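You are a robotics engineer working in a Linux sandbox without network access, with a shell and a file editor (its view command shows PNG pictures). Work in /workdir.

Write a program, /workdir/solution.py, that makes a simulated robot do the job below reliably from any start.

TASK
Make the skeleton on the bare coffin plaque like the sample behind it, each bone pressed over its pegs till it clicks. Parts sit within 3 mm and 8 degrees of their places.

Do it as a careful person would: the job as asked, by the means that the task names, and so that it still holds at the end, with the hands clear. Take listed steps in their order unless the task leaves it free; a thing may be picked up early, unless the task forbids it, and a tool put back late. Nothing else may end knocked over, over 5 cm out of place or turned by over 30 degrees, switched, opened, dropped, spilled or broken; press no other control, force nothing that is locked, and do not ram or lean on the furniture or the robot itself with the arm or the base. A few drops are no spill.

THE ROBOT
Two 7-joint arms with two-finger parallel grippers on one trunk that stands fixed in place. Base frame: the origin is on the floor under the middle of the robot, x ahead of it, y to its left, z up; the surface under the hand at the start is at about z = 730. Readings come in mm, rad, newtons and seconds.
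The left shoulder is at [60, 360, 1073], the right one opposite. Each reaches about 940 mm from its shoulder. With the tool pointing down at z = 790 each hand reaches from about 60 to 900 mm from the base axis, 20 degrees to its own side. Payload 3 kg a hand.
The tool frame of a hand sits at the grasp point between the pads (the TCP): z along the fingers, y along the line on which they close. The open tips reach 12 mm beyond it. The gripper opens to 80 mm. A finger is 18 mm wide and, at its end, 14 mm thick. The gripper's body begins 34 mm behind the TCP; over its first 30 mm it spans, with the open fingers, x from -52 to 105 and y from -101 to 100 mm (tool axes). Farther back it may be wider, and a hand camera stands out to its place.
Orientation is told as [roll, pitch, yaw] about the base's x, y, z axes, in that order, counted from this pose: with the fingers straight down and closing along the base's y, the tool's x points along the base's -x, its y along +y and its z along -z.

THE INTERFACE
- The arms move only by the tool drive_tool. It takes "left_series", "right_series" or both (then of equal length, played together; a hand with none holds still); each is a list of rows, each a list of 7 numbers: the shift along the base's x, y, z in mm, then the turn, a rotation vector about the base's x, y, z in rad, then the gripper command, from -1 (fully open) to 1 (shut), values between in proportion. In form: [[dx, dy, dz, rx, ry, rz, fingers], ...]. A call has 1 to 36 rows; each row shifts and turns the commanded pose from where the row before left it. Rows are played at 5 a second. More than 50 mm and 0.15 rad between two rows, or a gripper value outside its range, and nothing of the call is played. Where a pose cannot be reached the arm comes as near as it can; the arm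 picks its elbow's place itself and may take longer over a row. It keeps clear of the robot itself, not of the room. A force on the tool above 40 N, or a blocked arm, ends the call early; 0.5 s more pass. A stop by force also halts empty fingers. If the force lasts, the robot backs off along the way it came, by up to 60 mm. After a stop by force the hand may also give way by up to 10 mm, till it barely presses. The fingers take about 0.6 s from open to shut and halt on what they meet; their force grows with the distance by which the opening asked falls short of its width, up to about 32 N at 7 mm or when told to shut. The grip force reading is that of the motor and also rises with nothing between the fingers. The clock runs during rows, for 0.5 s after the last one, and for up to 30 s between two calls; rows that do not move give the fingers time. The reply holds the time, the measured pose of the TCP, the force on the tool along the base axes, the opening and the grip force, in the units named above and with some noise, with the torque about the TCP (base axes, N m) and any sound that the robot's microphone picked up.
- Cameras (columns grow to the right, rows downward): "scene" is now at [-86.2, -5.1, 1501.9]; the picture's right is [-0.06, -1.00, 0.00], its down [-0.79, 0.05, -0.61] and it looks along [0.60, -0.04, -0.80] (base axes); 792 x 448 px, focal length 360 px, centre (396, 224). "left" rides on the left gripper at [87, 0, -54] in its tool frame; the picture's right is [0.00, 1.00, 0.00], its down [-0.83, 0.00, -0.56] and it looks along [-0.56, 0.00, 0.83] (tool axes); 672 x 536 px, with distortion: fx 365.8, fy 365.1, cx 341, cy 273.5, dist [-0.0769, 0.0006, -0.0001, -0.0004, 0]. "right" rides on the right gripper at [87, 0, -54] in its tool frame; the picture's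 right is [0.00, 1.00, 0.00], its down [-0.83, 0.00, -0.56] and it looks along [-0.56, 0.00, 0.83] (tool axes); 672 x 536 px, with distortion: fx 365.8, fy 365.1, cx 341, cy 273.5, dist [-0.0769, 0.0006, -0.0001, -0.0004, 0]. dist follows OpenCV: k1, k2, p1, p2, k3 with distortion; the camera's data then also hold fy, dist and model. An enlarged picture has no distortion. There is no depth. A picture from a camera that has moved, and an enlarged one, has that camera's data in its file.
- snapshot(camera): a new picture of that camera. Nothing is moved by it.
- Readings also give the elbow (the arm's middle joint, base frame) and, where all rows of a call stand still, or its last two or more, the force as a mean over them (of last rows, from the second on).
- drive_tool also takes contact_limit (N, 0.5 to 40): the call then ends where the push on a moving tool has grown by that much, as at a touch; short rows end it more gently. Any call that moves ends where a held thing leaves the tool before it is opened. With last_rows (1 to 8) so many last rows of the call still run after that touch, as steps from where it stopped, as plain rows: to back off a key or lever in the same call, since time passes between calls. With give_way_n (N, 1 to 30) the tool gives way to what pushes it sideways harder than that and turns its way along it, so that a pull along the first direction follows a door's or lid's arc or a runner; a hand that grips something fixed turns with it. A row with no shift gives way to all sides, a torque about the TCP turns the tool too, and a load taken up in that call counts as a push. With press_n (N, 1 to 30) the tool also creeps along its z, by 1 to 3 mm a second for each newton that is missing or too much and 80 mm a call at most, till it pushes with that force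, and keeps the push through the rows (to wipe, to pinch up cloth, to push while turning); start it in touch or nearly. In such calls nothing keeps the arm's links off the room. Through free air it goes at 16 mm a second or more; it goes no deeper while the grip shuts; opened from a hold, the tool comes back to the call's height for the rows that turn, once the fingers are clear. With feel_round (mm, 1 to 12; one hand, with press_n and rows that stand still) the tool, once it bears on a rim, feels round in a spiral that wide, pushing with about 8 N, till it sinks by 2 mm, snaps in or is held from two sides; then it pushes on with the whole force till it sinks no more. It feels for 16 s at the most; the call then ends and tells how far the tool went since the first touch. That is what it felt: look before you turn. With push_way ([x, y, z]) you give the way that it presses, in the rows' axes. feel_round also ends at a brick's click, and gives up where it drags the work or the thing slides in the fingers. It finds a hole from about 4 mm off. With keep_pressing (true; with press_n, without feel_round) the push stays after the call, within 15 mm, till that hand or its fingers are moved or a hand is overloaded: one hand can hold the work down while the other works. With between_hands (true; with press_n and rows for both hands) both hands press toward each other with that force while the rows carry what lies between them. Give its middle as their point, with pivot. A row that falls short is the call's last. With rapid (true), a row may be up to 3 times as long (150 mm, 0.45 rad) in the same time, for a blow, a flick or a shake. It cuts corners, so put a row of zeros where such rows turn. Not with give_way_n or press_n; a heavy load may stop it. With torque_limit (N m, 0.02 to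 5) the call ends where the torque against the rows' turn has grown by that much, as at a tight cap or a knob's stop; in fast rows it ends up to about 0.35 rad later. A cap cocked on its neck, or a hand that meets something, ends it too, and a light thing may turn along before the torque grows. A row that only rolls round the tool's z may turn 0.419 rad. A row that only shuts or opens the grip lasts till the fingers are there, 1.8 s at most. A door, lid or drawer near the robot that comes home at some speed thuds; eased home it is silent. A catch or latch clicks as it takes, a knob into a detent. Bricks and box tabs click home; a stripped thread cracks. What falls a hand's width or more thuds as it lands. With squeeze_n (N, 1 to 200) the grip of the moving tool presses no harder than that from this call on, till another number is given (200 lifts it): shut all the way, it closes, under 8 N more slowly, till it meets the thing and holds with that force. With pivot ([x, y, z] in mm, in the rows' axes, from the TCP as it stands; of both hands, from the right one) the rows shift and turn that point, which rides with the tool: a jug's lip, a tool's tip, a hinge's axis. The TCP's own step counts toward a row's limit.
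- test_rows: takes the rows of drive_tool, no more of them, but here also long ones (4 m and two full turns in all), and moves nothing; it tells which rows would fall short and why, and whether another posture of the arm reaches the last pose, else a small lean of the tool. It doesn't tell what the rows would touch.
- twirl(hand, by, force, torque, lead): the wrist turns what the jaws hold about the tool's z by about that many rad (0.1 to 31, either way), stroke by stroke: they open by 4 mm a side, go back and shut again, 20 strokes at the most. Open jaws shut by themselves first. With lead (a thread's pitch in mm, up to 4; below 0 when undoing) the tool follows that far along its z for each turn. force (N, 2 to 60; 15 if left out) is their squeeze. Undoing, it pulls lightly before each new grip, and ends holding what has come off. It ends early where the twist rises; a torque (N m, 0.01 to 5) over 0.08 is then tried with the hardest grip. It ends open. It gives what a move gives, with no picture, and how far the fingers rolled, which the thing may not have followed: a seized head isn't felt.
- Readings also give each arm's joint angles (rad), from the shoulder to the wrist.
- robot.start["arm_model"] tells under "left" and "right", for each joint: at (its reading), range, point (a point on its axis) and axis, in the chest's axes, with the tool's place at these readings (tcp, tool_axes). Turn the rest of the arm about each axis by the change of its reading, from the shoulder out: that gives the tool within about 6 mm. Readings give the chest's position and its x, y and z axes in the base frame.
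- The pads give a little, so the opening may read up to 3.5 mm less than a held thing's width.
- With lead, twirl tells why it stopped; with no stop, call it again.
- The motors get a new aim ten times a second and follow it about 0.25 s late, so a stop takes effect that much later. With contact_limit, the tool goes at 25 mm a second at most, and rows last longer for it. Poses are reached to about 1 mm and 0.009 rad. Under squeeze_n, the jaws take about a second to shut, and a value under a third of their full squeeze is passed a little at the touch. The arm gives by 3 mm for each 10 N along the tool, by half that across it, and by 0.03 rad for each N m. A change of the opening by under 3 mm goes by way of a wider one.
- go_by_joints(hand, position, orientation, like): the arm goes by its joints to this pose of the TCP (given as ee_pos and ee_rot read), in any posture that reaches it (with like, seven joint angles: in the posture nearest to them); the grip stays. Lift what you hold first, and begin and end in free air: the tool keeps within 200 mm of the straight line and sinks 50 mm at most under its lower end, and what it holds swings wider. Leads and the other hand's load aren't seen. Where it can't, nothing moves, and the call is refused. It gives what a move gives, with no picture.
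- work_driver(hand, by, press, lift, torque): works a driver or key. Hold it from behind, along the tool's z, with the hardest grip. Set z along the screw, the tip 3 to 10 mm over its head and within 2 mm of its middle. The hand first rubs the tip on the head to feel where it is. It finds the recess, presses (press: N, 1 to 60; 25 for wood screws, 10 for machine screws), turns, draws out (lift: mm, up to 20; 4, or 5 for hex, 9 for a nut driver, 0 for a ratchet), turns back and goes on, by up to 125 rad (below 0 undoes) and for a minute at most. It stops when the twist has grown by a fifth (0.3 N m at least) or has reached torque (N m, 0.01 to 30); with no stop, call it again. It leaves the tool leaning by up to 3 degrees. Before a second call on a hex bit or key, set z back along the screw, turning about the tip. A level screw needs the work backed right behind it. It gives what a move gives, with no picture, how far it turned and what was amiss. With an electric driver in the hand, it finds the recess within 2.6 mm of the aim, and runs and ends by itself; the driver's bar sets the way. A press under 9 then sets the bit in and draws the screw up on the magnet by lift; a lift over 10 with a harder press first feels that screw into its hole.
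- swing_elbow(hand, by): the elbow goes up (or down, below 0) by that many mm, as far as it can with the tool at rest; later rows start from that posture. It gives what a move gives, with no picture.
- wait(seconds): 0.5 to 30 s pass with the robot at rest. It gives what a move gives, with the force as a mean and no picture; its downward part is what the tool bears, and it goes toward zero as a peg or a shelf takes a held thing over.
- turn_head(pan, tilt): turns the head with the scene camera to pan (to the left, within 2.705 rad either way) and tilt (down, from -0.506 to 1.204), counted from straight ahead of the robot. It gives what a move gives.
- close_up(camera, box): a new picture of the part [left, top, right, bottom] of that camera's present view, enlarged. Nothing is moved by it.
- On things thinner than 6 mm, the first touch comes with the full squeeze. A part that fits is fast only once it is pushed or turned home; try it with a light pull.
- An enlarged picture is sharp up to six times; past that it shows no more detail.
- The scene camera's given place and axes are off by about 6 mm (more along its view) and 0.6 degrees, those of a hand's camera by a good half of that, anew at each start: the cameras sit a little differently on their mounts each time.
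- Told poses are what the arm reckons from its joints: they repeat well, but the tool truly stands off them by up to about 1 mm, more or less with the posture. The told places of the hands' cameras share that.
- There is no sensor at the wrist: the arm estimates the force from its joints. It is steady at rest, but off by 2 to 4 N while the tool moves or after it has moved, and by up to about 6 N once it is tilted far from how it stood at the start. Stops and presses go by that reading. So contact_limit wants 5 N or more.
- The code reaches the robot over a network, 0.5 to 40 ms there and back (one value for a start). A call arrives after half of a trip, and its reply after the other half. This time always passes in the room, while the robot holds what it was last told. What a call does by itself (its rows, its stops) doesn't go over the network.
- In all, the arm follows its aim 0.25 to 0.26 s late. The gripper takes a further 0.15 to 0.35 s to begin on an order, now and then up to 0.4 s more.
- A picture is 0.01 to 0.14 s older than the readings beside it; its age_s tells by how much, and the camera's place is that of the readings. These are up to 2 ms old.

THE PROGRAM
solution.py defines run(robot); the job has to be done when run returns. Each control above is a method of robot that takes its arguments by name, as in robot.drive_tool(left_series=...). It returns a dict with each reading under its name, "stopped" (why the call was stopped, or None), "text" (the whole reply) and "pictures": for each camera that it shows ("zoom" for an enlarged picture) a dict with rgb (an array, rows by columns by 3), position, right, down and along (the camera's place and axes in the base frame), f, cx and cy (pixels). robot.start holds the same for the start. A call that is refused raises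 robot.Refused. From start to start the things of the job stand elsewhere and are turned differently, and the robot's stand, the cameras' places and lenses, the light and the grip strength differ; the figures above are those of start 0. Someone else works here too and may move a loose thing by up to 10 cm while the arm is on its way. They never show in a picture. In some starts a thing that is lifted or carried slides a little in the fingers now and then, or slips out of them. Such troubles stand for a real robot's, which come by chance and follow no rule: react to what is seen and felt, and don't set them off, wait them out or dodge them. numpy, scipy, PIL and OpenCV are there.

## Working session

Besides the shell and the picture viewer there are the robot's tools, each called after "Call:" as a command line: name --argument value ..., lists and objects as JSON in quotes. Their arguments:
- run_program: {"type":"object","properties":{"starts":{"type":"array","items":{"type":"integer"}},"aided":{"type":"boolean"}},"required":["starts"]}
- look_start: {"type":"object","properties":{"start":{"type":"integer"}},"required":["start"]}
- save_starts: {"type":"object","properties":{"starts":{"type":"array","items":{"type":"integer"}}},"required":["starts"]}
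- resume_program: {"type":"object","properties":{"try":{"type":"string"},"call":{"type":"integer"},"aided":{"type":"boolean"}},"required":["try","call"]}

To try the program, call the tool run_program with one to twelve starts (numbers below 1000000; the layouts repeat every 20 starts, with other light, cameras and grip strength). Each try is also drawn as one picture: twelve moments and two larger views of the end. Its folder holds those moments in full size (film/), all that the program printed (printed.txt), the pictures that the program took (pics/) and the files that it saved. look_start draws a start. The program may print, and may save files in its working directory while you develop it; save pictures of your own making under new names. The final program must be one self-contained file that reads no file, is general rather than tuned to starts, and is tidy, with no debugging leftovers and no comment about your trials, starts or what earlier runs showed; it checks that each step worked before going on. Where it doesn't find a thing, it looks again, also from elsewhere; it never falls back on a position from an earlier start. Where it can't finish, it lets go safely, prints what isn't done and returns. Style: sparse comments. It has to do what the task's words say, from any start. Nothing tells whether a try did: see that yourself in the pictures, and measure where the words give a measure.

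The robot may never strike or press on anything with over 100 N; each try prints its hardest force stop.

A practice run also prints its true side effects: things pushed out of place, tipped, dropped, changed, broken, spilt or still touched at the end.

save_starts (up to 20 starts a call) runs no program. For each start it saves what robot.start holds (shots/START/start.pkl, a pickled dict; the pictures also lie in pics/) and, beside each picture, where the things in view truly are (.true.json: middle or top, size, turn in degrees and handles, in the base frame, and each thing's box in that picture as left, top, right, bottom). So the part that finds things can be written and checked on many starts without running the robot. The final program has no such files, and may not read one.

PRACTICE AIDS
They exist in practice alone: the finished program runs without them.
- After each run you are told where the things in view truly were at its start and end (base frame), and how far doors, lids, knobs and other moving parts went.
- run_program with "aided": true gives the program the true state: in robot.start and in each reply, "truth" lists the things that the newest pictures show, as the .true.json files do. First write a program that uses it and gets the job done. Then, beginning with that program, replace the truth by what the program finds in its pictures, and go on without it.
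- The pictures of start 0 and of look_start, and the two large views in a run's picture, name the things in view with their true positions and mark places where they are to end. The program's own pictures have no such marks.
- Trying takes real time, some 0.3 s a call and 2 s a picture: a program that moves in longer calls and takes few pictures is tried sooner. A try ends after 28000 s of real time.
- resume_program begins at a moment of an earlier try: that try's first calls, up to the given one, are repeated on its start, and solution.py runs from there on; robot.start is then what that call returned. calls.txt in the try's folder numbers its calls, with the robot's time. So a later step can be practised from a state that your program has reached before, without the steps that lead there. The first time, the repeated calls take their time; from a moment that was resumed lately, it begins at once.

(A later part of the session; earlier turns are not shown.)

```bash
cd /workdir; cat dev/p2.py; cat dev/dbg.py; cat dev/x6.py
```

```text
# ---------------------------------------------------------------- the room

def hand_points(gap):
    """Points on the hand that could touch something; the body's are given some room."""
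    fingers = [lattice(np.linspace(-9, 9, 5), side * (gap / 2 + np.array([0, 5, 10, 15])), [-12]) for side in (1, -1)]
    fingers += [lattice([-9, 9], side * (gap / 2 + np.array([0, 7, 15])), [-6, 0, 8]) for side in (1, -1)]
    body = [lattice([-36, 0, 36], np.linspace(-108, 108, 13), [32]),
            lattice([-38, 38], np.linspace(-108, 108, 7), [65, 100]),
            lattice([54], [-25, 0, 25], [48, 90]),
            lattice([-118, -97, -76], [-20, 0, 20], [48, 90])]
    wrist = [at_height(circle(12) * radius, z) for radius, z in ((90, 115), (90, 160), (70, 210), (65, 270))]
    return np.vstack([part.reshape(-1, 3) for part in fingers + body + wrist])


class Ground:
    """A height map of the work place, 1 mm a cell. Until it is surveyed, all of it counts as high."""
    ORIGIN, SIZE = np.array([0, -900]), (1400, 1800)

    def __init__(self):
        self.level = TABLE + BOARD
        self.fixed = np.full(self.SIZE, self.level + 110, np.float32)
        self.mat = np.zeros(self.SIZE, np.uint8)
        self.heights = self.fixed
        self.sample = None

    def cells(self, points):
        cells = np.clip(np.round(points[..., :2] - self.ORIGIN).astype(int), 0, np.array(self.SIZE) - 1)
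        return cells[..., 0], cells[..., 1]

    def paint(self, image, points, value):
        cv2.fillPoly(image, [np.stack(self.cells(points)[::-1], 1).astype(np.int32)], float(value))

    def add_sample(self, place):
        """place: on the mat under the middle of the leaning sample."""
        self.sample = place
        steps = [(-112, 95, 12)] + [(x, np.interp(x, (-100, 30), (70, 95)), np.clip((x + 105) * np.tan(SAMPLE_RISE), 40, 300))
                                    for x in range(-112, 92, 2)]
        for x, y, height in steps:
            self.paint(self.fixed, apply(place, [(x, -y, 0), (x, y, 0), (95, y, 0), (95, -y, 0)]), self.level + height)

    def survey(self, pictures, plaque, bones):
        """Finds the mat, and bounds the things around it: a point is free if in some picture
        nothing but plain mat or table lies behind it."""
        step = 5
        grid = lattice(*[np.arange(0, n, step) + o + step // 2 for n, o in zip(self.SIZE, self.ORIGIN)])
        rises = np.arange(0, 160, 10)
        free = np.zeros((len(rises),) + grid.shape[:2], bool)
        mat = np.zeros(grid.shape[:2], bool)
        beside = apply(plaque, at_height(lattice(np.arange(-150, 151, 10), [-130, -110, 110, 130]), -PLATE))
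        for picture in pictures:
            logs = np.log(cv2.GaussianBlur(picture.rgb, (0, 0), 1.2) + 12)
            blueness = logs[..., 2] - logs[..., 0]
            known = picture.shows(beside)
            blue = np.median(picture.warp(blueness, beside)[known]) if known.any() else 0.2
            rough = np.hypot(*np.gradient(logs, axis=(0, 1))).max(-1) > 0.02
            _, labels, stats, _ = cv2.connectedComponentsWithStats((~rough & (blueness > blue - 0.65)).astype(np.uint8))
            plain = (labels > 0) & (stats[labels, cv2.CC_STAT_AREA] > 4000)
            points = at_height(grid, self.level)
            mat |= (picture.warp(np.float32(plain & (blueness > blue - 0.13)), points) > 0.5) & picture.shows(points)
            for i, rise in enumerate(rises):
                points = at_height(grid, self.level + rise)
                free[i] |= (picture.warp(np.float32(plain), points) > 0.9) & picture.shows(points)
        top = np.where(free.any(0), rises[free.argmax(0)], 300).astype(np.float32)
        top = cv2.dilate(np.where(top > 0, top, -BOARD), disc(1))
        self.fixed = np.kron(self.level + top, np.ones((step, step))).astype(np.float32)
        for bone in bones:
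            around = apply(bone.pose, at_height(circle(24) * 62, 0))
            self.paint(self.fixed, around, self.level - BOARD)
        mat = cv2.morphologyEx(mat.astype(np.uint8), cv2.MORPH_OPEN, disc(3)) > 0
        mat &= np.linalg.norm(grid - plaque[:2, 3], axis=-1) < 600
        middle, size, turn = cv2.minAreaRect(np.vstack([grid[mat], beside.reshape(-1, 3)[:, :2]]).astype(np.float32))
        self.paint(self.mat, cv2.boxPoints((middle, size, turn)), 1)
        self.paint(self.fixed, cv2.boxPoints((middle, np.add(size, 60), turn)), self.level)
        self.fixed[:self.mat.any(1).argmax() + 10] = self.level
        self.add_sample(self.sample)

    def furnish(self, plaque, filled, bones):
        self.heights = self.fixed.copy()
        face = plaque[2, 3]
        self.paint(self.heights, apply(plaque, CORNERS * [1.03, 1.07, 1]), face)
        for seat in SEATS:
            if seat in filled:
                self.paint(self.heights, apply(plaque @ seat.pose, seat.kind.rim), face + THICK)
            else:
                for hole in seat.kind.holes:
                    self.paint(self.heights, apply(plaque @ seat.pose, at_height(hole + circle(8) * 3, 0)), face + PEG)
        for bone in bones:
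            rim = bone.kind.rim + 2 * bone.kind.rim_normals
            corners = apply(bone.pose, np.vstack([rim, at_height(rim, THICK)]))
            hull = cv2.convexHull(corners[:, :2].astype(np.float32))[:, 0]
            self.paint(self.heights, hull, corners[:, 2].max())

    def overlap(self, poses, points):
        """How deep the lowest of the hand's points lies in the map, for each pose."""
        world = apply_each(poses, points)
        return np.maximum((self.heights[self.cells(world)] - world[..., 2]).max(-1), 0)

    def free_spots(self, room=50, pitch=30):
        flat = (self.mat > 0) & (self.heights < self.level + 1)
        clear = cv2.distanceTransform(flat.astype(np.uint8), cv2.DIST_L2, 5) > room
        return at_height(np.argwhere(clear[::pitch, ::pitch]) * pitch + self.ORIGIN, self.level)


# ---------------------------------------------------------------- the arms

NEVER = 1000.0


def interpolate(a, b, stride, extra_turns=0):
    """The poses after a, up to b, one for each row."""
    start, end = (Rotation.from_matrix(p[:3, :3]).as_euler('xyz') for p in (a, b))
    turn = wrap(end - start) + [0, 0, 2 * np.pi * extra_turns]
    shift = b[:3, 3] - a[:3, 3]
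    count = int(max(np.linalg.norm(shift) / stride, np.linalg.norm(turn) / 0.125)) + 1
    return [frame(a[:3, 3] + t * shift, *(start + t * turn)[::-1]) for t in np.arange(1, count + 1) / count]


class Link:
    """Passes calls on to the robot, and counts the bones that were heard to click home and stay so."""

    def __init__(self, robot):
        self.robot, self.clicks = robot, 0

    def call(self, control, **arguments):
        reply = getattr(self.robot, control)(**arguments)
        for line in reply['text'].split('\n'):
            if line.startswith('heard'):
                self.clicks += len(re.findall(r'\b(?:snap|click)', line)) - len(re.findall(r'\bpop', line))
        return reply


class Arm:
    def __init__(self, link, name):
        robot, self.link, self.name = link.robot, link, name
        self.side = 1 if name == 'left' else -1
        self.shoulder = np.add(robot.start['chest position'], robot.start['arm_model'][name]['point'][0])
        self.rest = frame((self.shoulder[0] + 350, self.shoulder[1] + 120 * self.side, TABLE + 260))
        self.mount = np.eye(4)
        self.opening = 80.0
        self.read(robot.start)

    def read(self, reply):
        self.pose = frame(reply[self.name + '_ee_pos'], *reply[self.name + '_ee_rot'][::-1])
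        self.gap = reply[self.name + '_finger_gap']
        self.force = np.array(reply[self.name + '_force'])

    def posture(self, poses):
        """For an elbow-up arm: a cost that grows toward its limits, and the last joint's angle."""
        along = -poses[..., :3, 2]
        flange = poses[..., :3, 3] - 207 * along - self.shoulder
        forearm = flange
        for _ in range(6):
            offset = unit(forearm - dot(forearm, along)[..., None] * along)
            wrist = flange - 88 * offset
            span, outward = np.linalg.norm(wrist, axis=-1), unit(wrist * [1, 1, 0])
            fold = np.arccos(np.clip((span ** 2 + 392.8 ** 2 - 326.6 ** 2) / (2 * 392.8 * span), -1, 1))
            slope = (np.arcsin(wrist[..., 2] / span) - fold - 0.21)[..., None]
            forearm = np.cos(slope) * outward + np.sin(slope) * [0, 0, 1]
        bend = np.arccos(np.clip(dot(forearm, along), -1, 1))
        roll = np.arccos(np.clip(dot(np.cross(offset, along), np.cross([0, 0, 1], outward)), -1, 1))
        last = wrap(self.side * np.arctan2(-dot(offset, poses[..., :3, 1]), dot(offset, poses[..., :3, 0])) + 0.79)
        cost = sum(np.maximum(excess, 0) ** 2 for excess in (
            (span - 675) / 20, (340 - span) / 40, (0.45 - bend) / 0.15, (roll - 1.0) / 0.25, (np.abs(last) - 2.3) / 0.15,
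            (-self.side * poses[..., 1, 3] - 170) / 30))
        return cost + NEVER * ((span > 715) | (span < 200) | (np.abs(last) > 2.68) | (roll > 1.9)), last

    def rows(self, path, start):
        grip = float(np.clip(1 - self.opening / 40, -1, 1))
        return [(b[:3, 3] - a[:3, 3]).tolist() + Rotation.from_matrix(b[:3, :3] @ a[:3, :3].T).as_rotvec().tolist()
                + [grip] for a, b in zip([start] + path, path)]

    def can_follow(self, path):
        rows = self.rows(path[::-(len(path) // 36 + 1)][::-1], self.pose)
        try:
            return 'fall short' not in self.link.call('test_rows', **{self.name + '_series': rows})['text']
        except self.link.robot.Refused:
            return False

    def follow(self, path, still=1, **options):
        """Drives through the poses; tells whether the arm got through without a stop."""
        rows = self.rows(path + [path[-1]] * still, self.pose)
        for i in range(0, len(rows), 36):
            reply = self.link.call('drive_tool', **{self.name + '_series': rows[i:i + 36]}, **options)
            self.read(reply)
            if reply['stopped']:
                return False
        return True

    def move(self, goal, stride=30, still=1, **options):
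        return self.follow(interpolate(self.pose, goal, stride), still, **options)

    def rise(self, by):
        return self.move(shifted(self.pose, z=by), 15)

    def set_fingers(self, opening, still=3):
        self.opening = min(opening, 80)
        self.follow([self.pose], still)

    def grasp(self, width):
        """Meets the bone lightly, so that it centres itself, before the full squeeze."""
        self.set_fingers(width - 2, 1)
        self.set_fingers(0, 2)

    def picture(self, zoom=1.0, row=268):
        half_width, half_height = 336 / zoom, 268 / zoom
        row = np.clip(row, half_height, 536 - half_height)
        box = [round(v) for v in (336 - half_width, row - half_height, 336 + half_width, row + half_height)]
        return Picture(self.link.call('close_up', camera=self.name, box=box)['pictures']['zoom'], self)

    def bearing(self, point):
        return np.arctan2(point[1] - self.shoulder[1], point[0] - self.shoulder[0])


def viewpoint(target, distance, yaw, lean):
    """The hand's pose whose camera looks at target from this distance."""
    return frame(target, yaw, lean) @ frame(np.array([-0.562, 0, 0.827]) * distance + [87, 0, -54])


def tips_at(point, yaw, lean):
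    """The hand's pose whose fingers have their lowest edge at point."""
    return frame(point, yaw, lean) @ frame((-9 * np.sign(lean), 0, 12))


def hold_pose(pose, grip, flip, lean):
    """The hand's pose in the frame of a bone that lies at pose. For a bone that lies flat, the
    lowest edge of the fingers is just off the ground."""
    line = pose @ frame((grip.x, 0, THICK / 2), grip.turn * DEG, roll=grip.roll * DEG) @ frame(yaw=flip * np.pi)
    x, y, z = line[:3, 1]
    upright = frame(line[:3, 3], np.arctan2(-x, y), roll=np.clip(z, -0.15, 0.15))
    rise = 12 * np.cos(lean) + 9 * abs(np.sin(lean)) + TIP_GAP + grip.lift - THICK / 2
    return inverse(pose) @ upright @ frame((5.5 * np.sin(lean), 0, rise), pitch=lean)


# ======== debug hooks
import time as _t, pickle as _pk, traceback as _tb
np.set_printoptions(precision=2,suppress=True,linewidth=220)
_log=open('log.txt','w'); _S=dict(t=0,truth=[],n=0); _pics=[]
def _p(*a): print('%6.1f'%_S['t'],*a,file=_log,flush=True)
def _P6(T): x=untwist(T); x[3:]/=DEG; return x
def _wrap(cls,name,after):
    f=getattr(cls,name)
    def g(*a,**k):
        r=f(*a,**k); after(r,*a,**k); return r
    setattr(cls,name,g)
def _read(r,self,reply):
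    _S['t']=reply['time']; _S['q']=reply[self.name+'_joint angles']
    if reply.get('truth'): _S['truth']=reply['truth']
    if reply['stopped'] and 'as was asked' not in reply['stopped']: _p('   !!',self.name,reply['stopped'][:110],self.pose[:3,3],self.force,self.gap)
def _call(reply,self,control,**k):
    _S['calls']=_S.get('calls',0)+1
    if reply.get('truth'):
        _S['truth']=reply['truth']
    h=[l for l in reply['text'].split('\n') if l.startswith('heard')]
    if h: _p('   !!',control,h,'call',_S['calls'])
_wrap(Link,'call',_call)
_wrap(Arm,'read',_read)
def _pic(r,self,*a,**k):
    _pics.append(dict(told=r.told,mount=self.mount,hand=r.hand,gap=r.gap,f=r.f,centre=r.centre,t=_S['t'])); r.n=len(_pics)-1; _S['n']=r.n
_wrap(Arm,'picture',_pic)
_fi=Fit.__init__
def _fit(self,pictures,model,guess,spread,reach=3.0):
    _fi(self,pictures,model,guess,spread,reach); _S['fit']=self
    import inspect
    who=inspect.stack()[1].function
    if self.score<.6 and who=='view_held' and spread[4]==10 or who=='view_held' and spread[4]==10: return
    if who in('detect_bones','note_bones','view_held_'): return
    for _q in pictures: _pics[_q.n].setdefault('fits',[]).append((who,getattr(model,'name',None) or ([SEATS.index(s) for s in model.filled],model.covered and SEATS.index(model.covered)),guess,self.pose,self.score))
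    _p('      fit',who,getattr(model,'name','plaque'),'#%d'%pictures[0].n,'%.2f'%self.score,self.count,_P6(inverse(guess)@self.pose))
Fit.__init__=_fit
_wrap(Job,'calibrate',lambda r,s,arm:_p('calib',arm.name,_P6(arm.mount),_P6(s.plaque)))
_wrap(Job,'find_sample',lambda r,s,arm:_p('sample',s.ground.sample[:2,3]-s.plaque[:2,3]))
def _sv(r,s,f):
    _p('bones',[(b.kind.name[:4],np.round(b.pose[:3,3]).tolist()) for b in s.bones])
    s.ground.furnish(s.plaque,s.filled,s.bones); cv2.imwrite('ground.png',np.clip((s.ground.heights-720)*1.4,0,255).astype(np.uint8)[::-2,::-2])
_wrap(Job,'survey',_sv)
_wrap(Job,'plans',lambda r,s,b,seat,*a:r and _p('PLAN',seat.name,np.round(np.r_[b.pose[:3,3],heading(b.pose)/DEG]),'%.1f'%r[0].cost,(r[0].key[0],tuple(round(float(x)) for x in r[0].key[1][:4]))+r[0].key[2:],'' if b.flat else 'tilt %.0f->%.0f'%(tilt(b.pose)/DEG,tilt(r[0].goal)/DEG),'seat' if r[0].to_seat else np.round(np.r_[r[0].goal[:2,3],heading(r[0].goal)/DEG])))
_wrap(Job,'examine',lambda r,s,k,p,*a:_p('  EXAMINE',k.name,p,'#%d'%_S['n'],r and (np.round(apply(s.bones[-1].pose,k.middle)),'tilt %.0f'%(tilt(s.bones[-1].pose)/DEG),s.bones[-1].flat),[(t['centre'],t.get('tilt')) for t in _S['truth'] if t['name']==k.name and np.linalg.norm(np.array(t['centre'])-p)<45]))
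_wrap(Job,'strays',lambda r,s,pic,near:_p('  strays #%d'%pic.n,r))
_wrap(Job,'travel',lambda r,s,arm,g:r or _p('  travel FAILED',arm.name,_P6(g),_P6(arm.pose)))
_wrap(Arm,'can_follow',lambda r,s,p:r or _p('  cannot follow',s.name,_P6(p[-1])))
for _n in ('sight','rehearse','view_held','track_plaque','sits'): _wrap(Job,_n,lambda r,*a,_n=_n,**k:r or _p('  ',_n,'FALSE'))
_wrap(Job,'pick',lambda r,s,plan,b:_p('  pick',r,'gap',s.grip_gap,'of','%.1f'%plan.width))
_wrap(Job,'abort',lambda r,*a:_p('  ABORT'))
_wrap(Job,'scan',lambda r,s,arm,t,*a,**k:_p('  scan',arm.name,t,r is not None,len(s.bones)))
_wrap(Job,'press_on',lambda r,s,plan,seat:_p('  PRESSED',seat.name,seat in s.filled,s.link.clicks,len(s.filled)))
def _aim(r,s,plan,seat): _S['goal']=r
_wrap(Job,'aim',_aim)
def _mv(r,s,goal,stride=30,*a,**k):
    if stride<=2 and _S.get('goal') is not None: _p('     at',s.pose[:3,3]-_S['goal'][:3,3],_P6(inverse(_S['goal'])@s.pose)[3:],'F',s.force)
_wrap(Arm,'move',_mv)
_wrap(Job,'touch',lambda r,s,arm,p,l:_p('  touch',arm.name,p,r))
_states={}
def _dump(s):
    _states[_S['calls']]=dict(mounts=[a.mount for a in s.arms],open=[a.opening for a in s.arms],plaque=s.plaque,bones=[(KINDS.index(b.kind),b.pose,b.score) for b in s.bones],
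      dropped=[KINDS.index(k) for k in s.dropped],flat=[b.flat for b in s.bones],lost=s.lost and (KINDS.index(s.lost.kind),s.lost.pose),filled=[SEATS.index(x) for x in s.filled],unclicked=[SEATS.index(x) for x in s.unclicked],clicks=s.link.clicks)
    _states['ground']=dict(level=s.ground.level,fixed=s.ground.fixed.astype(np.float16),mat=s.ground.mat,sample=s.ground.sample)
_lb=Job.loose_bone
def _loose(s,*a):
    _dump(s); _p('-- call',_S['calls']); return _lb(s,*a)
Job.loose_bone=_loose
_run=run
def run(robot):
    t=_t.time()
    try: _run(robot)
    finally:
        import zlib; _pk.dump(_pics,open('pics.pkl','wb')); open('states.z','wb').write(zlib.compress(_pk.dumps(_states))); _p('END real %.0f s'%(_t.time()-t))

_tr=Job.travel; _R=[None]; _busy=[0]; _seen=set()
def _travel(s,arm,goal):
    import inspect
    who=inspect.stack()[1].function; up=inspect.stack()[2].function
    if _R[0] is None: _R[0]=np.random.default_rng(int(abs(arm.pose[0,3]*100)))
    return _tr(s,arm,goal)
Job.travel=_travel
def _off():
    R=_R[0]; a=R.uniform(0,6.3); d=R.choice([6,12,25,50,95]); return d*np.cos(a),d*np.sin(a)
_po=Job.press_on
def _press(s,plan,seat):
    if ('p',seat) not in _seen and _R[0].random()<.45:
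        o=_off(); o=(min(o[0],25),o[1]); s.plaque=shifted(s.plaque,*o); _p('FAKE plaque',np.round(o))
    _seen.add(('p',seat)); return _po(s,plan,seat)
Job.press_on=_press
_fl=Job.fill
def _fill(s,seat):
    if seat not in s.filled and _R[0].random()<.4:
        b=s.loose_bone(seat); o=_off(); new=shifted(b.pose,*o)
        if new[0,3]<880 and s.ground.fixed[s.ground.cells(new[:3,3])]<s.ground.level+1: b.pose=new; _p('FAKE bone',b.kind.name,np.round(o))
    return _fl(s,seat)
Job.fill=_fill
_in=Job.inspect
def _ins(s):
    if 'i' not in _seen: o=_off(); s.plaque=shifted(s.plaque,*o); _p('FAKE plaque at inspect',np.round(o))
    _seen.add('i'); return _in(s)
Job.inspect=_ins
```

```bash
cd /workdir; cut -c1-200 dev/p1.py | head -260
```

```text
"""Builds the skeleton on the coffin plaque, guided by the two hand cameras.

Lengths are in mm. A bone's frame lies on its underside midway between its holes, the plaque's in
the middle of its face; x points to the head. The hand's frame sits at the TCP, with z up the hand,
y along the closing line and the camera on the -x side.
"""
import re
from collections import namedtuple
from contextlib import suppress
from itertools import product

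import cv2
import numpy as np
from scipy.ndimage import gaussian_filter, gaussian_filter1d, map_coordinates, maximum_filter
from scipy.optimize import least_squares
from scipy.spatial.transform import Rotation

DEG = np.pi / 180
UP = np.array([0.0, 0.0, 1.0])
TABLE = 730.0
BOARD, PLATE, PEG, THICK = 9.0, 8.0, 8.0, 11.0
HOLE_RADIUS, PEG_RADIUS, PEG_SHOULDER = 2.85, 2.5, 7.3
BORDER = [(-158.5, 50.5), (83.9, 78.0), (157.9, 39.6)]
BORDER_WIDTH = 2.9
SAMPLE_RISE = 60 * DEG
TIP_GAP = 3.2
CARRY = 32.0
HOVER = 60.0


# ---------------------------------------------------------------- geometry

def frame(position=(0, 0, 0), yaw=0.0, pitch=0.0, roll=0.0):
    pose = np.eye(4)
    pose[:3, :3] = Rotation.from_euler('xyz', [roll, pitch, yaw]).as_matrix()
    pose[:3, 3] = position
    return pose


def twist(six):
    pose = np.zeros(six.shape[:-1] + (1, 1)) + np.eye(4)
    pose[..., :3, :3] = Rotation.from_rotvec(six[..., 3:]).as_matrix()
    pose[..., :3, 3] = six[..., :3]
    return pose


def untwist(pose):
    return np.r_[pose[:3, 3], Rotation.from_matrix(pose[:3, :3]).as_rotvec()]


def inverse(pose):
    return np.linalg.inv(pose)


def apply(pose, points):
    return np.asarray(points, float) @ pose[:3, :3].T + pose[:3, 3]


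def apply_each(poses, points):
    return points @ np.swapaxes(poses[..., :3, :3], -1, -2) + poses[..., None, :3, 3]


def shifted(pose, x=0.0, y=0.0, z=0.0):
    moved = pose.copy()
    moved[..., :3, 3] += (x, y, z)
    return moved


def heading(pose):
    return np.arctan2(pose[1, 0], pose[0, 0])


def tilt(pose):
    return np.arccos(np.clip(pose[2, 2], -1, 1))


def apart(a, b):
    return np.linalg.norm(a[:2, 3] - b[:2, 3])


def unit(vector):
    return vector / (np.linalg.norm(vector, axis=-1, keepdims=True) + 1e-12)


def dot(a, b):
    return (a * b).sum(-1)


def wrap(angle):
    return (angle + np.pi) % (2 * np.pi) - np.pi


def at_height(points, z):
    points = np.asarray(points, float)
    return np.concatenate([points[..., :2], np.full(points.shape[:-1] + (1,), float(z))], -1)


def lattice(*axes):
    return np.stack(np.meshgrid(*axes, indexing='ij'), -1).astype(float)


def circle(count):
    turn = np.arange(count) * 2 * np.pi / count
    return np.c_[np.cos(turn), np.sin(turn)]


def disc(radius):
    return cv2.getStructuringElement(cv2.MORPH_ELLIPSE, (2 * int(radius) + 1,) * 2)


# ---------------------------------------------------------------- the kit

def flat_edges(points, normals, channel='tone'):
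    normals = at_height(normals, 0)
    return points, np.cross(UP, normals), normals, channel


# The fingers close through (x, 0), along y after a turn and a roll in degrees; lift keeps them higher.
Grip = namedtuple('Grip', 'x turn width roll lift', defaults=(0, 0))
REVERSE = frame((0, 0, THICK), roll=np.pi)


class Kind:
    """A kind of bone. Shapes are given for y >= 0 and mirrored. The grips in seat_grips leave room
    for the fingers on the plaque."""
    SCALE, HALF = 10, 450

    def __init__(self, name, hole, body, marks=(), eye=0.0, seat_grips=(), cross_grip=None, reversible=False):
        self.name, self.reversible = name, reversible
        self.holes = np.array([hole, np.negative(hole)], float)
        self.spot = eye or HOLE_RADIUS
        self.mask = (cv2.GaussianBlur(self.draw(body).astype(np.float32), (0, 0), 5) > .5).astype(np.uint8)
        self.rim, self.rim_normals = self.trace(self.mask, 10)
        dark = self.draw([('oval', x, y, self.spot, self.spot) for x, y in self.holes] + list(marks))
        self.marks, outward = self.trace(dark, 7)
        self.mark_normals = -outward
        bores = self.draw([('oval', x, y, HOLE_RADIUS + 0.5, HOLE_RADIUS + 0.5) for x, y in self.holes])
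        self.ink = self.points_in(dark > bores, 0.3, 0.5, THICK)
        self.blank = self.points_in(self.mask > dark, 1.2, 1.0, THICK)
        self.corners = np.vstack([self.rim, at_height(self.rim, THICK)])
        self.middle = (self.corners.min(0) + self.corners.max(0)) / 2
        inset = (self.rim - self.rim_normals)[::4]
        self.body = np.vstack([at_height(inset, 1), at_height(inset, THICK - 1), self.points_in(self.mask, 2, 3, THICK / 2)])
        self.seat_grips = list(seat_grips)
        self.grips = self.seat_grips + [cross_grip, Grip(self.middle[0], 0, THICK, roll=90)]

    def draw(self, shapes):
        image = np.zeros((2 * self.HALF + 1,) * 2, np.uint8)
        for shape, *size in shapes:
            if shape == 'bar':
                points = [(size[0], 0), (size[0], size[2]), (size[1], size[2]), (size[1], 0)]
            elif shape == 'oval':
                points = circle(90) * size[2:] + size[:2]
            else:
                points = size[1:] if shape == 'line' else size
            pixels = np.round((np.array(points)[:, ::-1] * self.SCALE + self.HALF) * 16).astype(np.int32)
            if shape == 'line':
                cv2.polylines(image, [pixels], False, 1, round(size[0] * self.SCALE), shift=4)
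            else:
                cv2.fillPoly(image, [pixels], 1, shift=4)
        return image | image[:, ::-1]

    def trace(self, mask, step):
        contours = cv2.findContours(mask, cv2.RETR_EXTERNAL, cv2.CHAIN_APPROX_NONE)[0]
        cells = np.vstack([c[::step, 0, ::-1] for c in contours])
        slopes = np.gradient(cv2.GaussianBlur(mask.astype(np.float32), (0, 0), 3))
        normals = -np.stack([s[cells[:, 0], cells[:, 1]] for s in slopes], 1)
        normals /= np.linalg.norm(normals, axis=1, keepdims=True) + 1e-9
        return at_height((cells - self.HALF) / self.SCALE, 0), at_height(normals, 0)

    def points_in(self, mask, inset, pitch, z):
        step = round(pitch * self.SCALE)
        cells = np.argwhere(cv2.erode(mask.astype(np.uint8), disc(inset * self.SCALE))[::step, ::step]) * step
        return at_height((cells - self.HALF) / self.SCALE, z)

    def bottom(self, pose):
        return apply(pose, self.corners)[:, 2].min()

    def rests(self, hold):
        """For each lean of the hand at release, in whole degrees: the bone's tilt once it has rolled
        to rest, how far it has to roll, and how high its middle then is."""
        leans = np.arange(360)
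        ups = (twist(np.outer(leans * DEG, [0, 0, 0, 0, 1, 0])) @ inverse(hold))[:, 2, :3]
        height = ((self.middle - self.corners) @ ups.T).max(0)
        downhill = np.argmin([np.roll(height, 1), height, np.roll(height, -1)], 0) - 1
        rest = leans
        for _ in range(120):
            rest = rest + downhill[rest % 360]
        return np.arccos(np.clip(ups[rest % 360, 2], -1, 1)) / DEG, np.abs(rest - leans), height[rest % 360]

    def contains(self, points, margin=0.0):
        cells = np.clip(np.round(points[..., :2] * self.SCALE + self.HALF).astype(int), 0, 2 * self.HALF)
        return (self.mask[cells[..., 0], cells[..., 1]] > 0) & (np.abs(points[..., 2] - THICK / 2) < THICK / 2 + margin)

    def edges(self, eye):
        """The edges seen from eye: points, tangents, the way to the darker side, and the colour channel."""
        facing = dot(eye - self.rim, self.rim_normals) > 0
        slope = unit(eye - self.middle)[2]
        parts = []
        for z, cap, in_view in ((THICK - 0.4, UP, eye[2] > THICK), (0.3, -UP, eye[2] < 0)):
            normals = self.rim_normals[facing != in_view]
            parts.append((at_height(self.rim[facing != in_view], z), np.cross(UP, normals), normals + cap))
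        turning = (facing != np.roll(facing, 1)) & (abs(slope) < 0.7)
        for z in np.arange(1.5, THICK - 1):
            parts.append((at_height(self.rim[turning], z), np.tile(UP, (turning.sum(), 1)), self.rim_normals[turning]))
        points, tangents, outward = map(np.vstack, zip(*parts))
        rays = (points + 0.5 * outward)[:, None] + unit(eye - points)[:, None] * np.geomspace(2, 40, 7)[:, None]
        seen = ~self.contains(rays, -0.5).any(1)
        groups = [(points[seen], tangents[seen], outward[seen], 'tone')]
        if slope > 0.3:
            groups.append(flat_edges(at_height(self.marks, THICK), self.mark_normals))
        elif slope < -0.3:
            groups += [flat_edges(at_height(hole + HOLE_RADIUS * circle(24), 0), -circle(24)) for hole in self.holes]
        return groups


def limb(name, hole, half_width, knob, marks=(), lift=0.0):
    x, y, radius = knob
    body = [('bar', -x, x, half_width), ('oval', x, y, radius, radius), ('oval', -x, y, radius, radius)]
    return Kind(name, (hole, 0), body, marks, seat_grips=[Grip(0, 0, 2 * half_width, lift=lift)],
                cross_grip=Grip(0, 90, 2 * (x + radius)), reversible=True)


SKULL = Kind('skull', (0, 9), [('oval', 3, 0, 18, 21), ('bar', -26.8, -10, 11.9)],
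             [('poly', (-6.5, 0), (-13, 3), (-13, 0)), ('line', .9, (-21, 0), (-21, 9.6)),
              ('line', .9, (-17.4, 2), (-24.6, 2)), ('line', .9, (-17.4, 6), (-24.6, 6))],
             eye=6.3, seat_grips=[Grip(3, turn, 41.8) for turn in (0, 18, -18)], cross_grip=Grip(-3, 90, 47.8))
RIBS = Kind('rib cage', (19, 0),
            [('poly', (27, 0), (27, 6), (23.7, 9), (24.8, 20), (17.6, 27), (-1.8, 28), (-19.7, 20),
              (-17.3, 7), (-26.9, 7), (-26.9, 0))],
            [('line', 2.8, (16, 5), (15.5, 13), (12, 22)), ('line', 2.8, (8, 5), (7.5, 14), (4, 24)),
             ('line', 2.8, (0, 5), (-.5, 14), (-4, 23)), ('line', 2.8, (-8, 5), (-8.5, 12), (-12, 19))],
            seat_grips=[Grip(1, 0, 56)], cross_grip=Grip(0, 90, 54))
HIP = Kind('hip bone', (0, 13), [('oval', 1.8, 12.7, 11.8, 13.1), ('oval', -4.2, 0, 10, 16)], [('oval', -6.2, 0, 3.3, 2.45)],
           eye=5.0, seat_grips=[Grip(2, 0, 51.8)], cross_grip=Grip(0, 90, 27.5))
UPPER_ARM = limb('upper arm bone', 14.6, 5.2, (15.6, 3.5, 5.8), lift=1.2)
THIGH = limb('thigh bone', 24.2, 6.1, (25, 4.1, 6.8))
SHIN = limb('shin bone', 18.8, 6.5, (19.7, 3.6, 6.1), [('oval', 0, 0, 11.1, 1.45)])
FOREARM = Kind('forearm bone', (16, 0),
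               [('bar', -17, 17, 6.1), ('oval', 17, 3.4, 5.8, 5.8), ('oval', -17, 3.4, 5.8, 5.8),
                ('oval', -29.5, 0, 12.2, 11)],
               [('oval', 0, 0, 9.1, 1.45), ('line', 1.2, (-28.7, 0), (-40, 0)), ('line', 1.2, (-28.7, 5), (-38, 5.7))],
               seat_grips=[Grip(0, 0, 12.2)], cross_grip=Grip(-9.5, 90, 64.5))
FOOT = Kind('foot bone', (5.5, 0), [('poly', (11.9, 0), (11.9, 7), (1.5, 7), (-10.5, 12), (-18.6, 11), (-18.6, 0))],
            [('line', 1.2, (-12.9, 2.1), (-17, 2.3)), ('line', 1.2, (-12.9, 6.2), (-17, 6.6))],
            seat_grips=[Grip(9.5, 0, 14)], cross_grip=Grip(-3.4, 90, 30.5))
KINDS = [SKULL, RIBS, HIP, UPPER_ARM, THIGH, SHIN, FOREARM, FOOT]


class Seat:
    def __init__(self, kind, x, y=0.0):
        self.kind, self.pose = kind, frame((x, y, 0))
        self.name = ('left ' if y > 0 else 'right ' if y < 0 else '') + kind.name


# In the order of work: wide bones before their neighbours, and feet before shins, for the fingers' sake.
SEATS = [Seat(RIBS, 71.7), Seat(SKULL, 129.7), Seat(HIP, 27.7)] + [
    Seat(kind, x, side * y) for side in (-1, 1) for kind, x, y in
    [(THIGH, -22.5, 19), (FOOT, -124.4, 19), (SHIN, -83.4, 19), (UPPER_ARM, 72.6, 56), (FOREARM, 24.5, 56)]]
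CORNERS = at_height(BORDER + [(x, -y) for x, y in BORDER[::-1]], 0)
```

```bash
cd /workdir; ls runs | tail -20; cat dev/off.py; cat dev/t9.py; cat dev/mkres.py
```

```text
018_start104
018_start105
018_start106
018_start107
018_start108
018_start109
019_start100
019_start109
020_start109
021_start109
022_start13
023_start1
023_start10
023_start3
023_start7
023_start9
024_start15
024_start18
024_start2
024_start6
import sys,glob,pickle,zlib,json,numpy as np,cv2
sys.path.insert(0,'/workdir/dev')
from sol import *
import sol
np.set_printoptions(precision=2,suppress=True,linewidth=200)
class R:
    start=pickle.load(open('/workdir/shots/0/start.pkl','rb')); Refused=Exception
def job(run,call=None):
    S=pickle.loads(zlib.decompress(open('/workdir/runs/%s/states.z'%run,'rb').read())); g=S['ground']
    s=S[call or min(k for k in S if k!='ground')]
    j=Job(R)
    for a,m in zip(j.arms,s['mounts']): a.mount=m
    j.plaque=s['plaque']; j.bones=[Bone(KINDS[k],p,sc,fl) for (k,p,sc),fl in zip(s['bones'],s['flat'])]
    j.filled=[SEATS[i] for i in s['filled']]
    j.ground.level,j.ground.fixed,j.ground.mat,j.ground.sample=g['level'],g['fixed'].astype(np.float32),g['mat'],g['sample']
    return j
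p0=pickle.load(open('/workdir/runs/019_start109/pics.pkl','rb'))[3]; C2H=inverse(p0['told'])@p0['hand']
def pic(run,n,arm,gap=80):
    f='/workdir/runs/%s/pics/%s_zoom.'%(run,n); d=json.load(open(f+'json')); d['rgb']=cv2.imread(f+'png')[...,::-1]
    arm.gap=gap; p=Picture(d,arm); p.hand=p.told@C2H; return p
def P6(T): x=untwist(T); x[3:]/=DEG; return x
"""planner coverage over the mat"""
from off import *
from multiprocessing import Pool
j=job(sys.argv[1]); others=list(j.bones); j.ground.add_sample(j.ground.sample)
xs=np.arange(-140,300,30); ys=np.r_[np.arange(-340,-100,40),np.arange(120,341,40)]
def one(a):
    seat,x,y=SEATS[a[0]],a[1],a[2]; out=[]
    for h in (10,55,100,145,190,235,280,325)[a[3]::2]:
        b=Bone(seat.kind,frame(at_height(apply(j.plaque,[x,y,0]),j.ground.level),h*DEG)); j.bones=[b]
        pl=j.plans(b,seat,[],0); out.append(pl[0].cost if pl else 9999)
    return max(out)
if __name__=='__main__':
  print(j.plaque[:2,3], np.round(ys+j.plaque[1,3]))
  for s in map(int,sys.argv[2:]):
    xs=np.arange(200,290,30) if j.plaque[0,3]>600 else np.array([-190,-150,200,250,300])
    R=np.array(Pool(2).map(one,[(s,x,y,(i+k)%2) for i,x in enumerate(xs) for k,y in enumerate(ys)])).reshape(len(xs),-1)
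    print(SEATS[s].name)
    for x,r in zip(xs,R): print('%4d'%(x+j.plaque[0,3]),' '.join('%4d'%min(v,9999) for v in r))
"""mkres.py RUN CALL [extra.py] : solution.py that goes on from that call with the saved job state"""
import sys,pickle,zlib,base64,os
S=pickle.loads(zlib.decompress(open('/workdir/runs/%s/states.z'%sys.argv[1],'rb').read()))
c=int(sys.argv[2]); blob=base64.b64encode(zlib.compress(pickle.dumps((S[c],S['ground'])))).decode()
open('/tmp/res.py','w').write('''
import base64,zlib
def restore(robot):
    s,g=_pk.loads(zlib.decompress(base64.b64decode("%s")))
    j=Job(robot); _S['calls']=0
    for a,m,o in zip(j.arms,s['mounts'],s['open']): a.mount,a.opening=m,o
    j.plaque=s['plaque']; j.bones=[Bone(KINDS[k],p,sc) for k,p,sc in s['bones']]
    j.filled=[SEATS[i] for i in s['filled']]; j.unclicked=[SEATS[i] for i in s['unclicked']]; j.link.clicks=s['clicks']
    j.ground.level,j.ground.fixed,j.ground.mat,j.ground.sample=g['level'],g['fixed'].astype(np.float32),g['mat'],g['sample']
    j.dropped={KINDS[k] for k in s.get('dropped',[])}
    for b,fl in zip(j.bones,s.get('flat',[])): b.flat=fl
    lb=Job.loose_bone; once=[s.get('lost')]
    def first(self,seat):
        l=once and once.pop()
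        if l: self.lost=Bone(KINDS[l[0]],l[1])
        return lb(self,seat)
    Job.loose_bone=first
    return j
def _run(robot):
    j=restore(robot); j.assemble(); j.finish()
'''%blob+(open(sys.argv[3]).read() if len(sys.argv)>3 else ''))
os.system('sh /workdir/dev/build.sh /tmp/res.py')
```

```bash
cd /workdir; for r in runs/019* runs/023* runs/024*; do for f in $(find $r -name log.txt); do echo $f $(grep 'fit track_plaque' $f | awk '{print $6}' | sort -n | head -14 | tr '\n' ' ') ; done; done
```

```text
runs/019_start100/log.txt 0.87 0.87 0.89 0.90 0.90 0.91 0.91 0.91 0.92 0.92 0.92 0.92 0.92 0.93
runs/019_start109/log.txt 0.76 0.80 0.84 0.84 0.84 0.84 0.85 0.86 0.87 0.87 0.87 0.88 0.88 0.88
runs/023_start1/log.txt 0.88 0.89 0.89 0.90 0.90 0.91 0.91 0.92 0.92 0.92 0.93 0.93 0.94 0.94
runs/023_start10/log.txt 0.76 0.77 0.83 0.84 0.90 0.91 0.91 0.91 0.91 0.91 0.91 0.91 0.91 0.93
runs/023_start3/log.txt 0.79 0.80 0.84 0.86 0.87 0.87 0.87 0.88 0.89 0.89 0.89 0.89 0.89 0.90
runs/023_start7/log.txt 0.81 0.82 0.85 0.86 0.87 0.87 0.87 0.88 0.88 0.89 0.89 0.90 0.91 0.91
runs/023_start9/log.txt 0.88 0.88 0.89 0.89 0.89 0.90 0.90 0.90 0.91 0.91 0.91 0.92 0.92 0.92
runs/024_start15/log.txt 0.07 0.08 0.09 0.10 0.13 0.35 0.83 0.84 0.84 0.84 0.85 0.86 0.87 0.87
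runs/024_start18/log.txt 0.06 0.08 0.09 0.20 0.21 0.31 0.31 0.81 0.87 0.88 0.88 0.91 0.92 0.92
runs/024_start2/log.txt 0.05 0.07 0.07 0.11 0.18 0.22 0.23 0.42 0.42 0.43 0.43 0.46 0.49 0.50
runs/024_start6/log.txt 0.03 0.03 0.05 0.09 0.09 0.11 0.84 0.85 0.85 0.86 0.88 0.88 0.89 0.89
```

```bash
cd /workdir; grep -n -E 'FAKE|track_plaque|PRESSED|ABORT|search_plaque' runs/024_start2/log.txt | cut -c1-150 | head -120
```

```text
1:   7.4       fit search_plaque plaque #0 0.61 775 [-6.14  2.4   8.77 -0.12  0.35 -0.37]
3:  16.7       fit search_plaque plaque #2 0.75 723 [ 3.49 -1.31  5.33 -0.75  0.04  0.3 ]
4:  20.1       fit search_plaque plaque #3 0.69 844 [-0.41 -0.04  5.07  0.04  0.01 -0.19]
5:  23.6       fit search_plaque plaque #4 0.77 542 [ 3.23  0.28  5.85  0.48 -0.36  0.09]
6:  26.4       fit search_plaque plaque #5 0.75 803 [ 0.76 -0.38  5.06 -0.17  0.15 -0.  ]
7:  29.2       fit search_plaque plaque #6 0.80 775 [-1.14  1.82  3.98  0.59 -0.05  0.13]
13:  59.3       fit search_plaque plaque #10 0.73 753 [ 2.13 -0.46  3.61 -0.23  0.07  0.85]
14:  62.5       fit search_plaque plaque #11 0.74 830 [ 0.61 -1.76  3.67 -0.2  -0.1   0.12]
15:  66.0       fit search_plaque plaque #12 0.69 783 [-1.1   0.52  4.03 -0.76 -0.07  0.09]
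16:  68.8       fit search_plaque plaque #13 0.70 776 [-1.68  0.67  3.6   0.11  0.18 -0.1 ]
17:  71.8       fit search_plaque plaque #14 0.80 786 [-1.27 -2.33  3.28  0.66  0.02 -0.03]
25:  93.0 FAKE bone rib cage [ 30. -40.]
36: 129.5       fit track_plaque plaque #21 0.98 383 [ 0.07  0.43  0.82 -0.04  0.08  0.01]
38: 131.0       fit track_plaque plaque #22 0.97 318 [ 0.28  0.25  0.91 -0.04  0.1  -0.01]
43: 140.2       fit track_plaque plaque #23 0.98 383 [ 0.24 -0.3   0.73 -0.02  0.17  0.02]
44: 140.2   PRESSED rib cage True 1 1
50: 151.4 FAKE plaque [ 20. -93.]
52: 154.8       fit track_plaque plaque #26 0.07 286 [-0.12  0.16 -0.04  0.01 -0.    0.43]
53: 154.8    track_plaque FALSE
54: 160.7       fit search_plaque plaque #27 0.51 854 [ 1.52 -0.81  0.11 -0.11 -0.07 -0.02]
56: 165.7       fit track_plaque plaque #28 0.89 276 [-0.74 -0.05  0.81  0.04 -0.14 -0.05]
58: 166.9       fit track_plaque plaque #29 0.96 233 [ 0.07  0.15  0.45  0.03 -0.12 -0.03]
63: 175.5       fit track_plaque plaque #30 0.95 276 [ 0.15 -0.22  0.46  0.02 -0.11  0.02]
64: 175.5   PRESSED skull True 2 2
66: 175.5 FAKE bone hip bone [  8. -49.]
76: 190.5 FAKE plaque [-93.  21.]
78: 194.3       fit track_plaque plaque #34 0.07 523 [-0.03 -0.32 -0.61 -0.01  0.04 -0.39]
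79: 194.3    track_plaque FALSE
80: 197.4       fit search_plaque plaque #35 0.55 731 [-0.89  0.29 -0.34  0.17 -0.2   0.41]
82: 199.8       fit track_plaque plaque #36 0.91 520 [-0.14 -0.06  0.62 -0.1   0.11 -0.34]
84: 201.2       fit track_plaque plaque #37 0.94 465 [ 0.01  0.4   0.67 -0.07  0.07 -0.02]
89: 210.2       fit track_plaque plaque #38 0.95 501 [ 0.06 -0.13  0.74 -0.06  0.11 -0.02]
90: 210.2   PRESSED hip bone True 3 3
97: 222.1       fit track_plaque plaque #41 0.96 368 [ 0.09 -0.54  0.94  0.05  0.06 -0.02]
99: 223.5       fit track_plaque plaque #42 0.98 317 [-0.22  0.58  0.5  -0.02  0.12  0.03]
104: 232.5       fit track_plaque plaque #43 1.00 385 [ 0.59 -0.23  0.54  0.02  0.11 -0.03]
105: 232.5   PRESSED right thigh bone True 4 4
111: 242.3 FAKE plaque [11. 22.]
113: 245.3       fit track_plaque plaque #46 0.05 275 [ 0.88 -0.32  0.08  0.    0.01 -0.27]
114: 245.3    track_plaque FALSE
115: 248.5       fit search_plaque plaque #47 0.71 1212 [-0.21  0.53  0.97 -0.25 -0.51  0.08]
117: 250.9       fit track_plaque plaque #48 0.96 286 [-0.42  0.23  0.39  0.    0.07 -0.04]
119: 252.3       fit track_plaque plaque #49 0.99 253 [-0.14 -0.29  0.43 -0.02  0.07 -0.04]
125: 262.8       fit track_plaque plaque #50 1.00 219 [ 0.35 -0.26  0.37  0.    0.04  0.12]
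126: 262.8   PRESSED right foot bone True 5 5
132: 273.8 FAKE plaque [12. -1.]
134: 276.8       fit track_plaque plaque #53 0.53 382 [-0.88  1.05  2.61  0.14  0.36  0.13]
136: 278.1       fit track_plaque plaque #54 0.52 351 [ 0.02  0.18  2.33  0.11  0.33 -0.02]
140: 283.6       fit track_plaque plaque #55 0.53 374 [ 0.4  -0.1   2.76  0.15  0.41  0.02]
142: 284.9       fit track_plaque plaque #56 0.51 359 [-0.37  0.23  2.33  0.08  0.36  0.01]
146: 307.1       fit track_plaque plaque #57 0.52 378 [-0.02 -0.17  2.81  0.14  0.36 -0.05]
148: 308.4       fit track_plaque plaque #58 0.49 350 [ 0.27  0.06  2.42  0.12  0.3  -0.02]
152: 330.7       fit track_plaque plaque #59 0.52 378 [ 0.2  -0.07  2.53  0.15  0.38  0.04]
154: 331.9       fit track_plaque plaque #60 0.52 352 [ 0.04  0.08  2.6   0.19  0.34 -0.  ]
158: 354.2       fit track_plaque plaque #61 0.53 381 [-0.53  2.23  2.72  0.15  0.34 -0.82]
160: 355.6       fit track_plaque plaque #62 0.51 352 [-0.02  0.19  2.66  0.14  0.33  0.02]
164: 384.9   ABORT
165: 384.9   PRESSED right shin bone False 5 5
172: 395.2       fit track_plaque plaque #66 0.53 380 [-0.02  0.86  2.42  0.09  0.36 -0.05]
174: 396.4       fit track_plaque plaque #67 0.51 364 [ 0.11  0.02  2.54  0.11  0.33 -0.05]
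178: 402.0       fit track_plaque plaque #68 0.53 379 [0.32 0.1  2.66 0.12 0.35 0.01]
180: 403.2       fit track_plaque plaque #69 0.51 362 [ 0.2  -0.14  2.53  0.1   0.33  0.01]
184: 425.4       fit track_plaque plaque #70 0.52 379 [-0.13  0.02  2.47  0.08  0.32 -0.01]
186: 426.7       fit track_plaque plaque #71 0.51 362 [0.04 0.19 2.43 0.12 0.35 0.02]
190: 449.1       fit track_plaque plaque #72 0.54 381 [ 0.17  0.03  2.48  0.18  0.33 -0.03]
192: 450.4       fit track_plaque plaque #73 0.50 361 [0.46 0.07 2.49 0.11 0.35 0.03]
196: 472.7       fit track_plaque plaque #74 0.53 383 [-0.16 -0.47  2.6   0.16  0.34 -0.02]
198: 473.9       fit track_plaque plaque #75 0.51 362 [ 0.15  0.54  2.54  0.11  0.35 -0.  ]
202: 503.0   ABORT
203: 503.0   PRESSED right shin bone False 5 5
210: 513.2       fit track_plaque plaque #79 0.22 383 [ 0.82  2.54 -0.24  0.01 -0.04 -0.94]
211: 513.2    track_plaque FALSE
212: 516.2       fit search_plaque plaque #80 0.64 1111 [ 0.35  0.26  0.55  0.02 -0.36 -1.11]
214: 518.4       fit track_plaque plaque #81 0.93 381 [ 0.16 -0.32  0.09 -0.01  0.1   0.12]
216: 519.9       fit track_plaque plaque #82 0.94 358 [0.09 0.15 0.38 0.01 0.1  0.01]
221: 529.1       fit track_plaque plaque #83 0.93 346 [-0.09  0.33  0.25  0.03  0.09  0.04]
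222: 529.1   PRESSED right shin bone True 6 6
229: 541.6       fit track_plaque plaque #86 0.94 583 [ 0.19  0.08  0.39 -0.06  0.03 -0.02]
231: 543.1       fit track_plaque plaque #87 0.97 535 [ 0.05 -0.13  0.52 -0.07  0.03  0.02]
236: 551.7       fit track_plaque plaque #88 0.93 640 [ 0.36 -0.24  0.44 -0.06  0.02 -0.04]
237: 551.7   PRESSED right upper arm bone True 7 7
243: 561.6 FAKE plaque [-3.  5.]
245: 564.3       fit track_plaque plaque #91 0.94 409 [ 2.85 -5.72  0.57 -0.07  0.03  0.05]
247: 565.7       fit track_plaque plaque #92 0.90 382 [ 0.19  0.48  0.39  0.04 -0.02 -0.02]
252: 575.0       fit track_plaque plaque #93 0.94 465 [ 0.31 -0.37  0.69 -0.05  0.07 -0.01]
253: 575.0   PRESSED right forearm bone True 8 8
255: 575.0 FAKE bone thigh bone [0. 6.]
268: 613.9       fit track_plaque plaque #99 0.90 547 [-2.11 -0.51  0.53 -0.    0.05  0.06]
270: 615.4       fit track_plaque plaque #100 0.92 480 [ 0.14  0.02  0.04 -0.02  0.06  0.02]
275: 624.4       fit track_plaque plaque #101 0.93 594 [ 0.1  -0.18  0.37 -0.09  0.09  0.03]
276: 624.4   PRESSED left thigh bone True 9 9
283: 636.1       fit track_plaque plaque #104 0.91 323 [-0.44  0.04  0.41  0.05  0.05 -0.04]
285: 637.6       fit track_plaque plaque #105 0.94 297 [ 0.37 -0.07  0.22 -0.01  0.01  0.04]
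290: 646.6       fit track_plaque plaque #106 0.94 277 [-0.04  0.1   0.28 -0.02  0.02 -0.07]
291: 646.6   PRESSED left foot bone True 10 10
297: 656.2 FAKE plaque [ 5. -3.]
299: 658.5       fit track_plaque plaque #109 0.43 463 [ 0.98  3.18  1.36  0.03  0.24 -0.08]
301: 659.9       fit track_plaque plaque #110 0.42 451 [-0.07  0.1   1.4  -0.07  0.18  0.04]
305: 665.5       fit track_plaque plaque #111 0.43 474 [ 0.09 -0.06  1.32 -0.05  0.24 -0.02]
307: 667.0       fit track_plaque plaque #112 0.42 445 [ 0.12 -0.31  1.46 -0.05  0.12 -0.02]
312: 684.2       fit track_plaque plaque #113 0.46 409 [-1.74  0.55  1.01 -0.14  0.22 -0.16]
313: 684.2   PRESSED left shin bone True 11 11
319: 700.0 FAKE plaque [ 4. -4.]
321: 705.1       fit track_plaque plaque #116 0.23 599 [ 0.18  1.16  0.14  0.03 -0.08 -0.16]
322: 705.1    track_plaque FALSE
323: 711.2       fit search_plaque plaque #117 0.65 1196 [1.42 0.62 1.66 0.1  0.37 0.06]
325: 716.4       fit track_plaque plaque #118 0.93 597 [-0.82  0.03  0.62 -0.08 -0.04 -0.09]
327: 717.8       fit track_plaque plaque #119 0.94 540 [ 0.17 -0.2   0.76  0.   -0.04  0.02]
332: 726.4       fit track_plaque plaque #120 0.94 634 [ 0.09  0.17  0.5  -0.07 -0.08  0.  ]
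333: 726.4   PRESSED left upper arm bone True 12 12
339: 745.8 FAKE plaque [25. 62.]
341: 747.0       fit track_plaque plaque #123 0.11 580 [-2.22  0.2   0.1  -0.   -0.02 -0.43]
342: 747.0    track_plaque FALSE
343: 750.1       fit search_plaque plaque #124 0.67 1212 [0.57 1.48 0.91 0.07 0.34 0.  ]
345: 752.0       fit track_plaque plaque #125 0.91 561 [-0.19  0.78  0.07 -0.06  0.11  0.08]
347: 753.5       fit track_plaque plaque #126 0.91 455 [ 0.22 -0.23  0.62 -0.13  0.1   0.04]
352: 762.8       fit track_plaque plaque #127 0.94 756 [-0.1  -0.26  0.12 -0.08  0.09 -0.04]
353: 762.8   PRESSED left forearm bone True 13 13
354: 762.8 FAKE plaque at inspect [4. 5.]
355: 771.6       fit track_plaque plaque #128 0.18 1207 [-2.2   0.82 -0.12 -0.04 -0.03  0.4 ]
```

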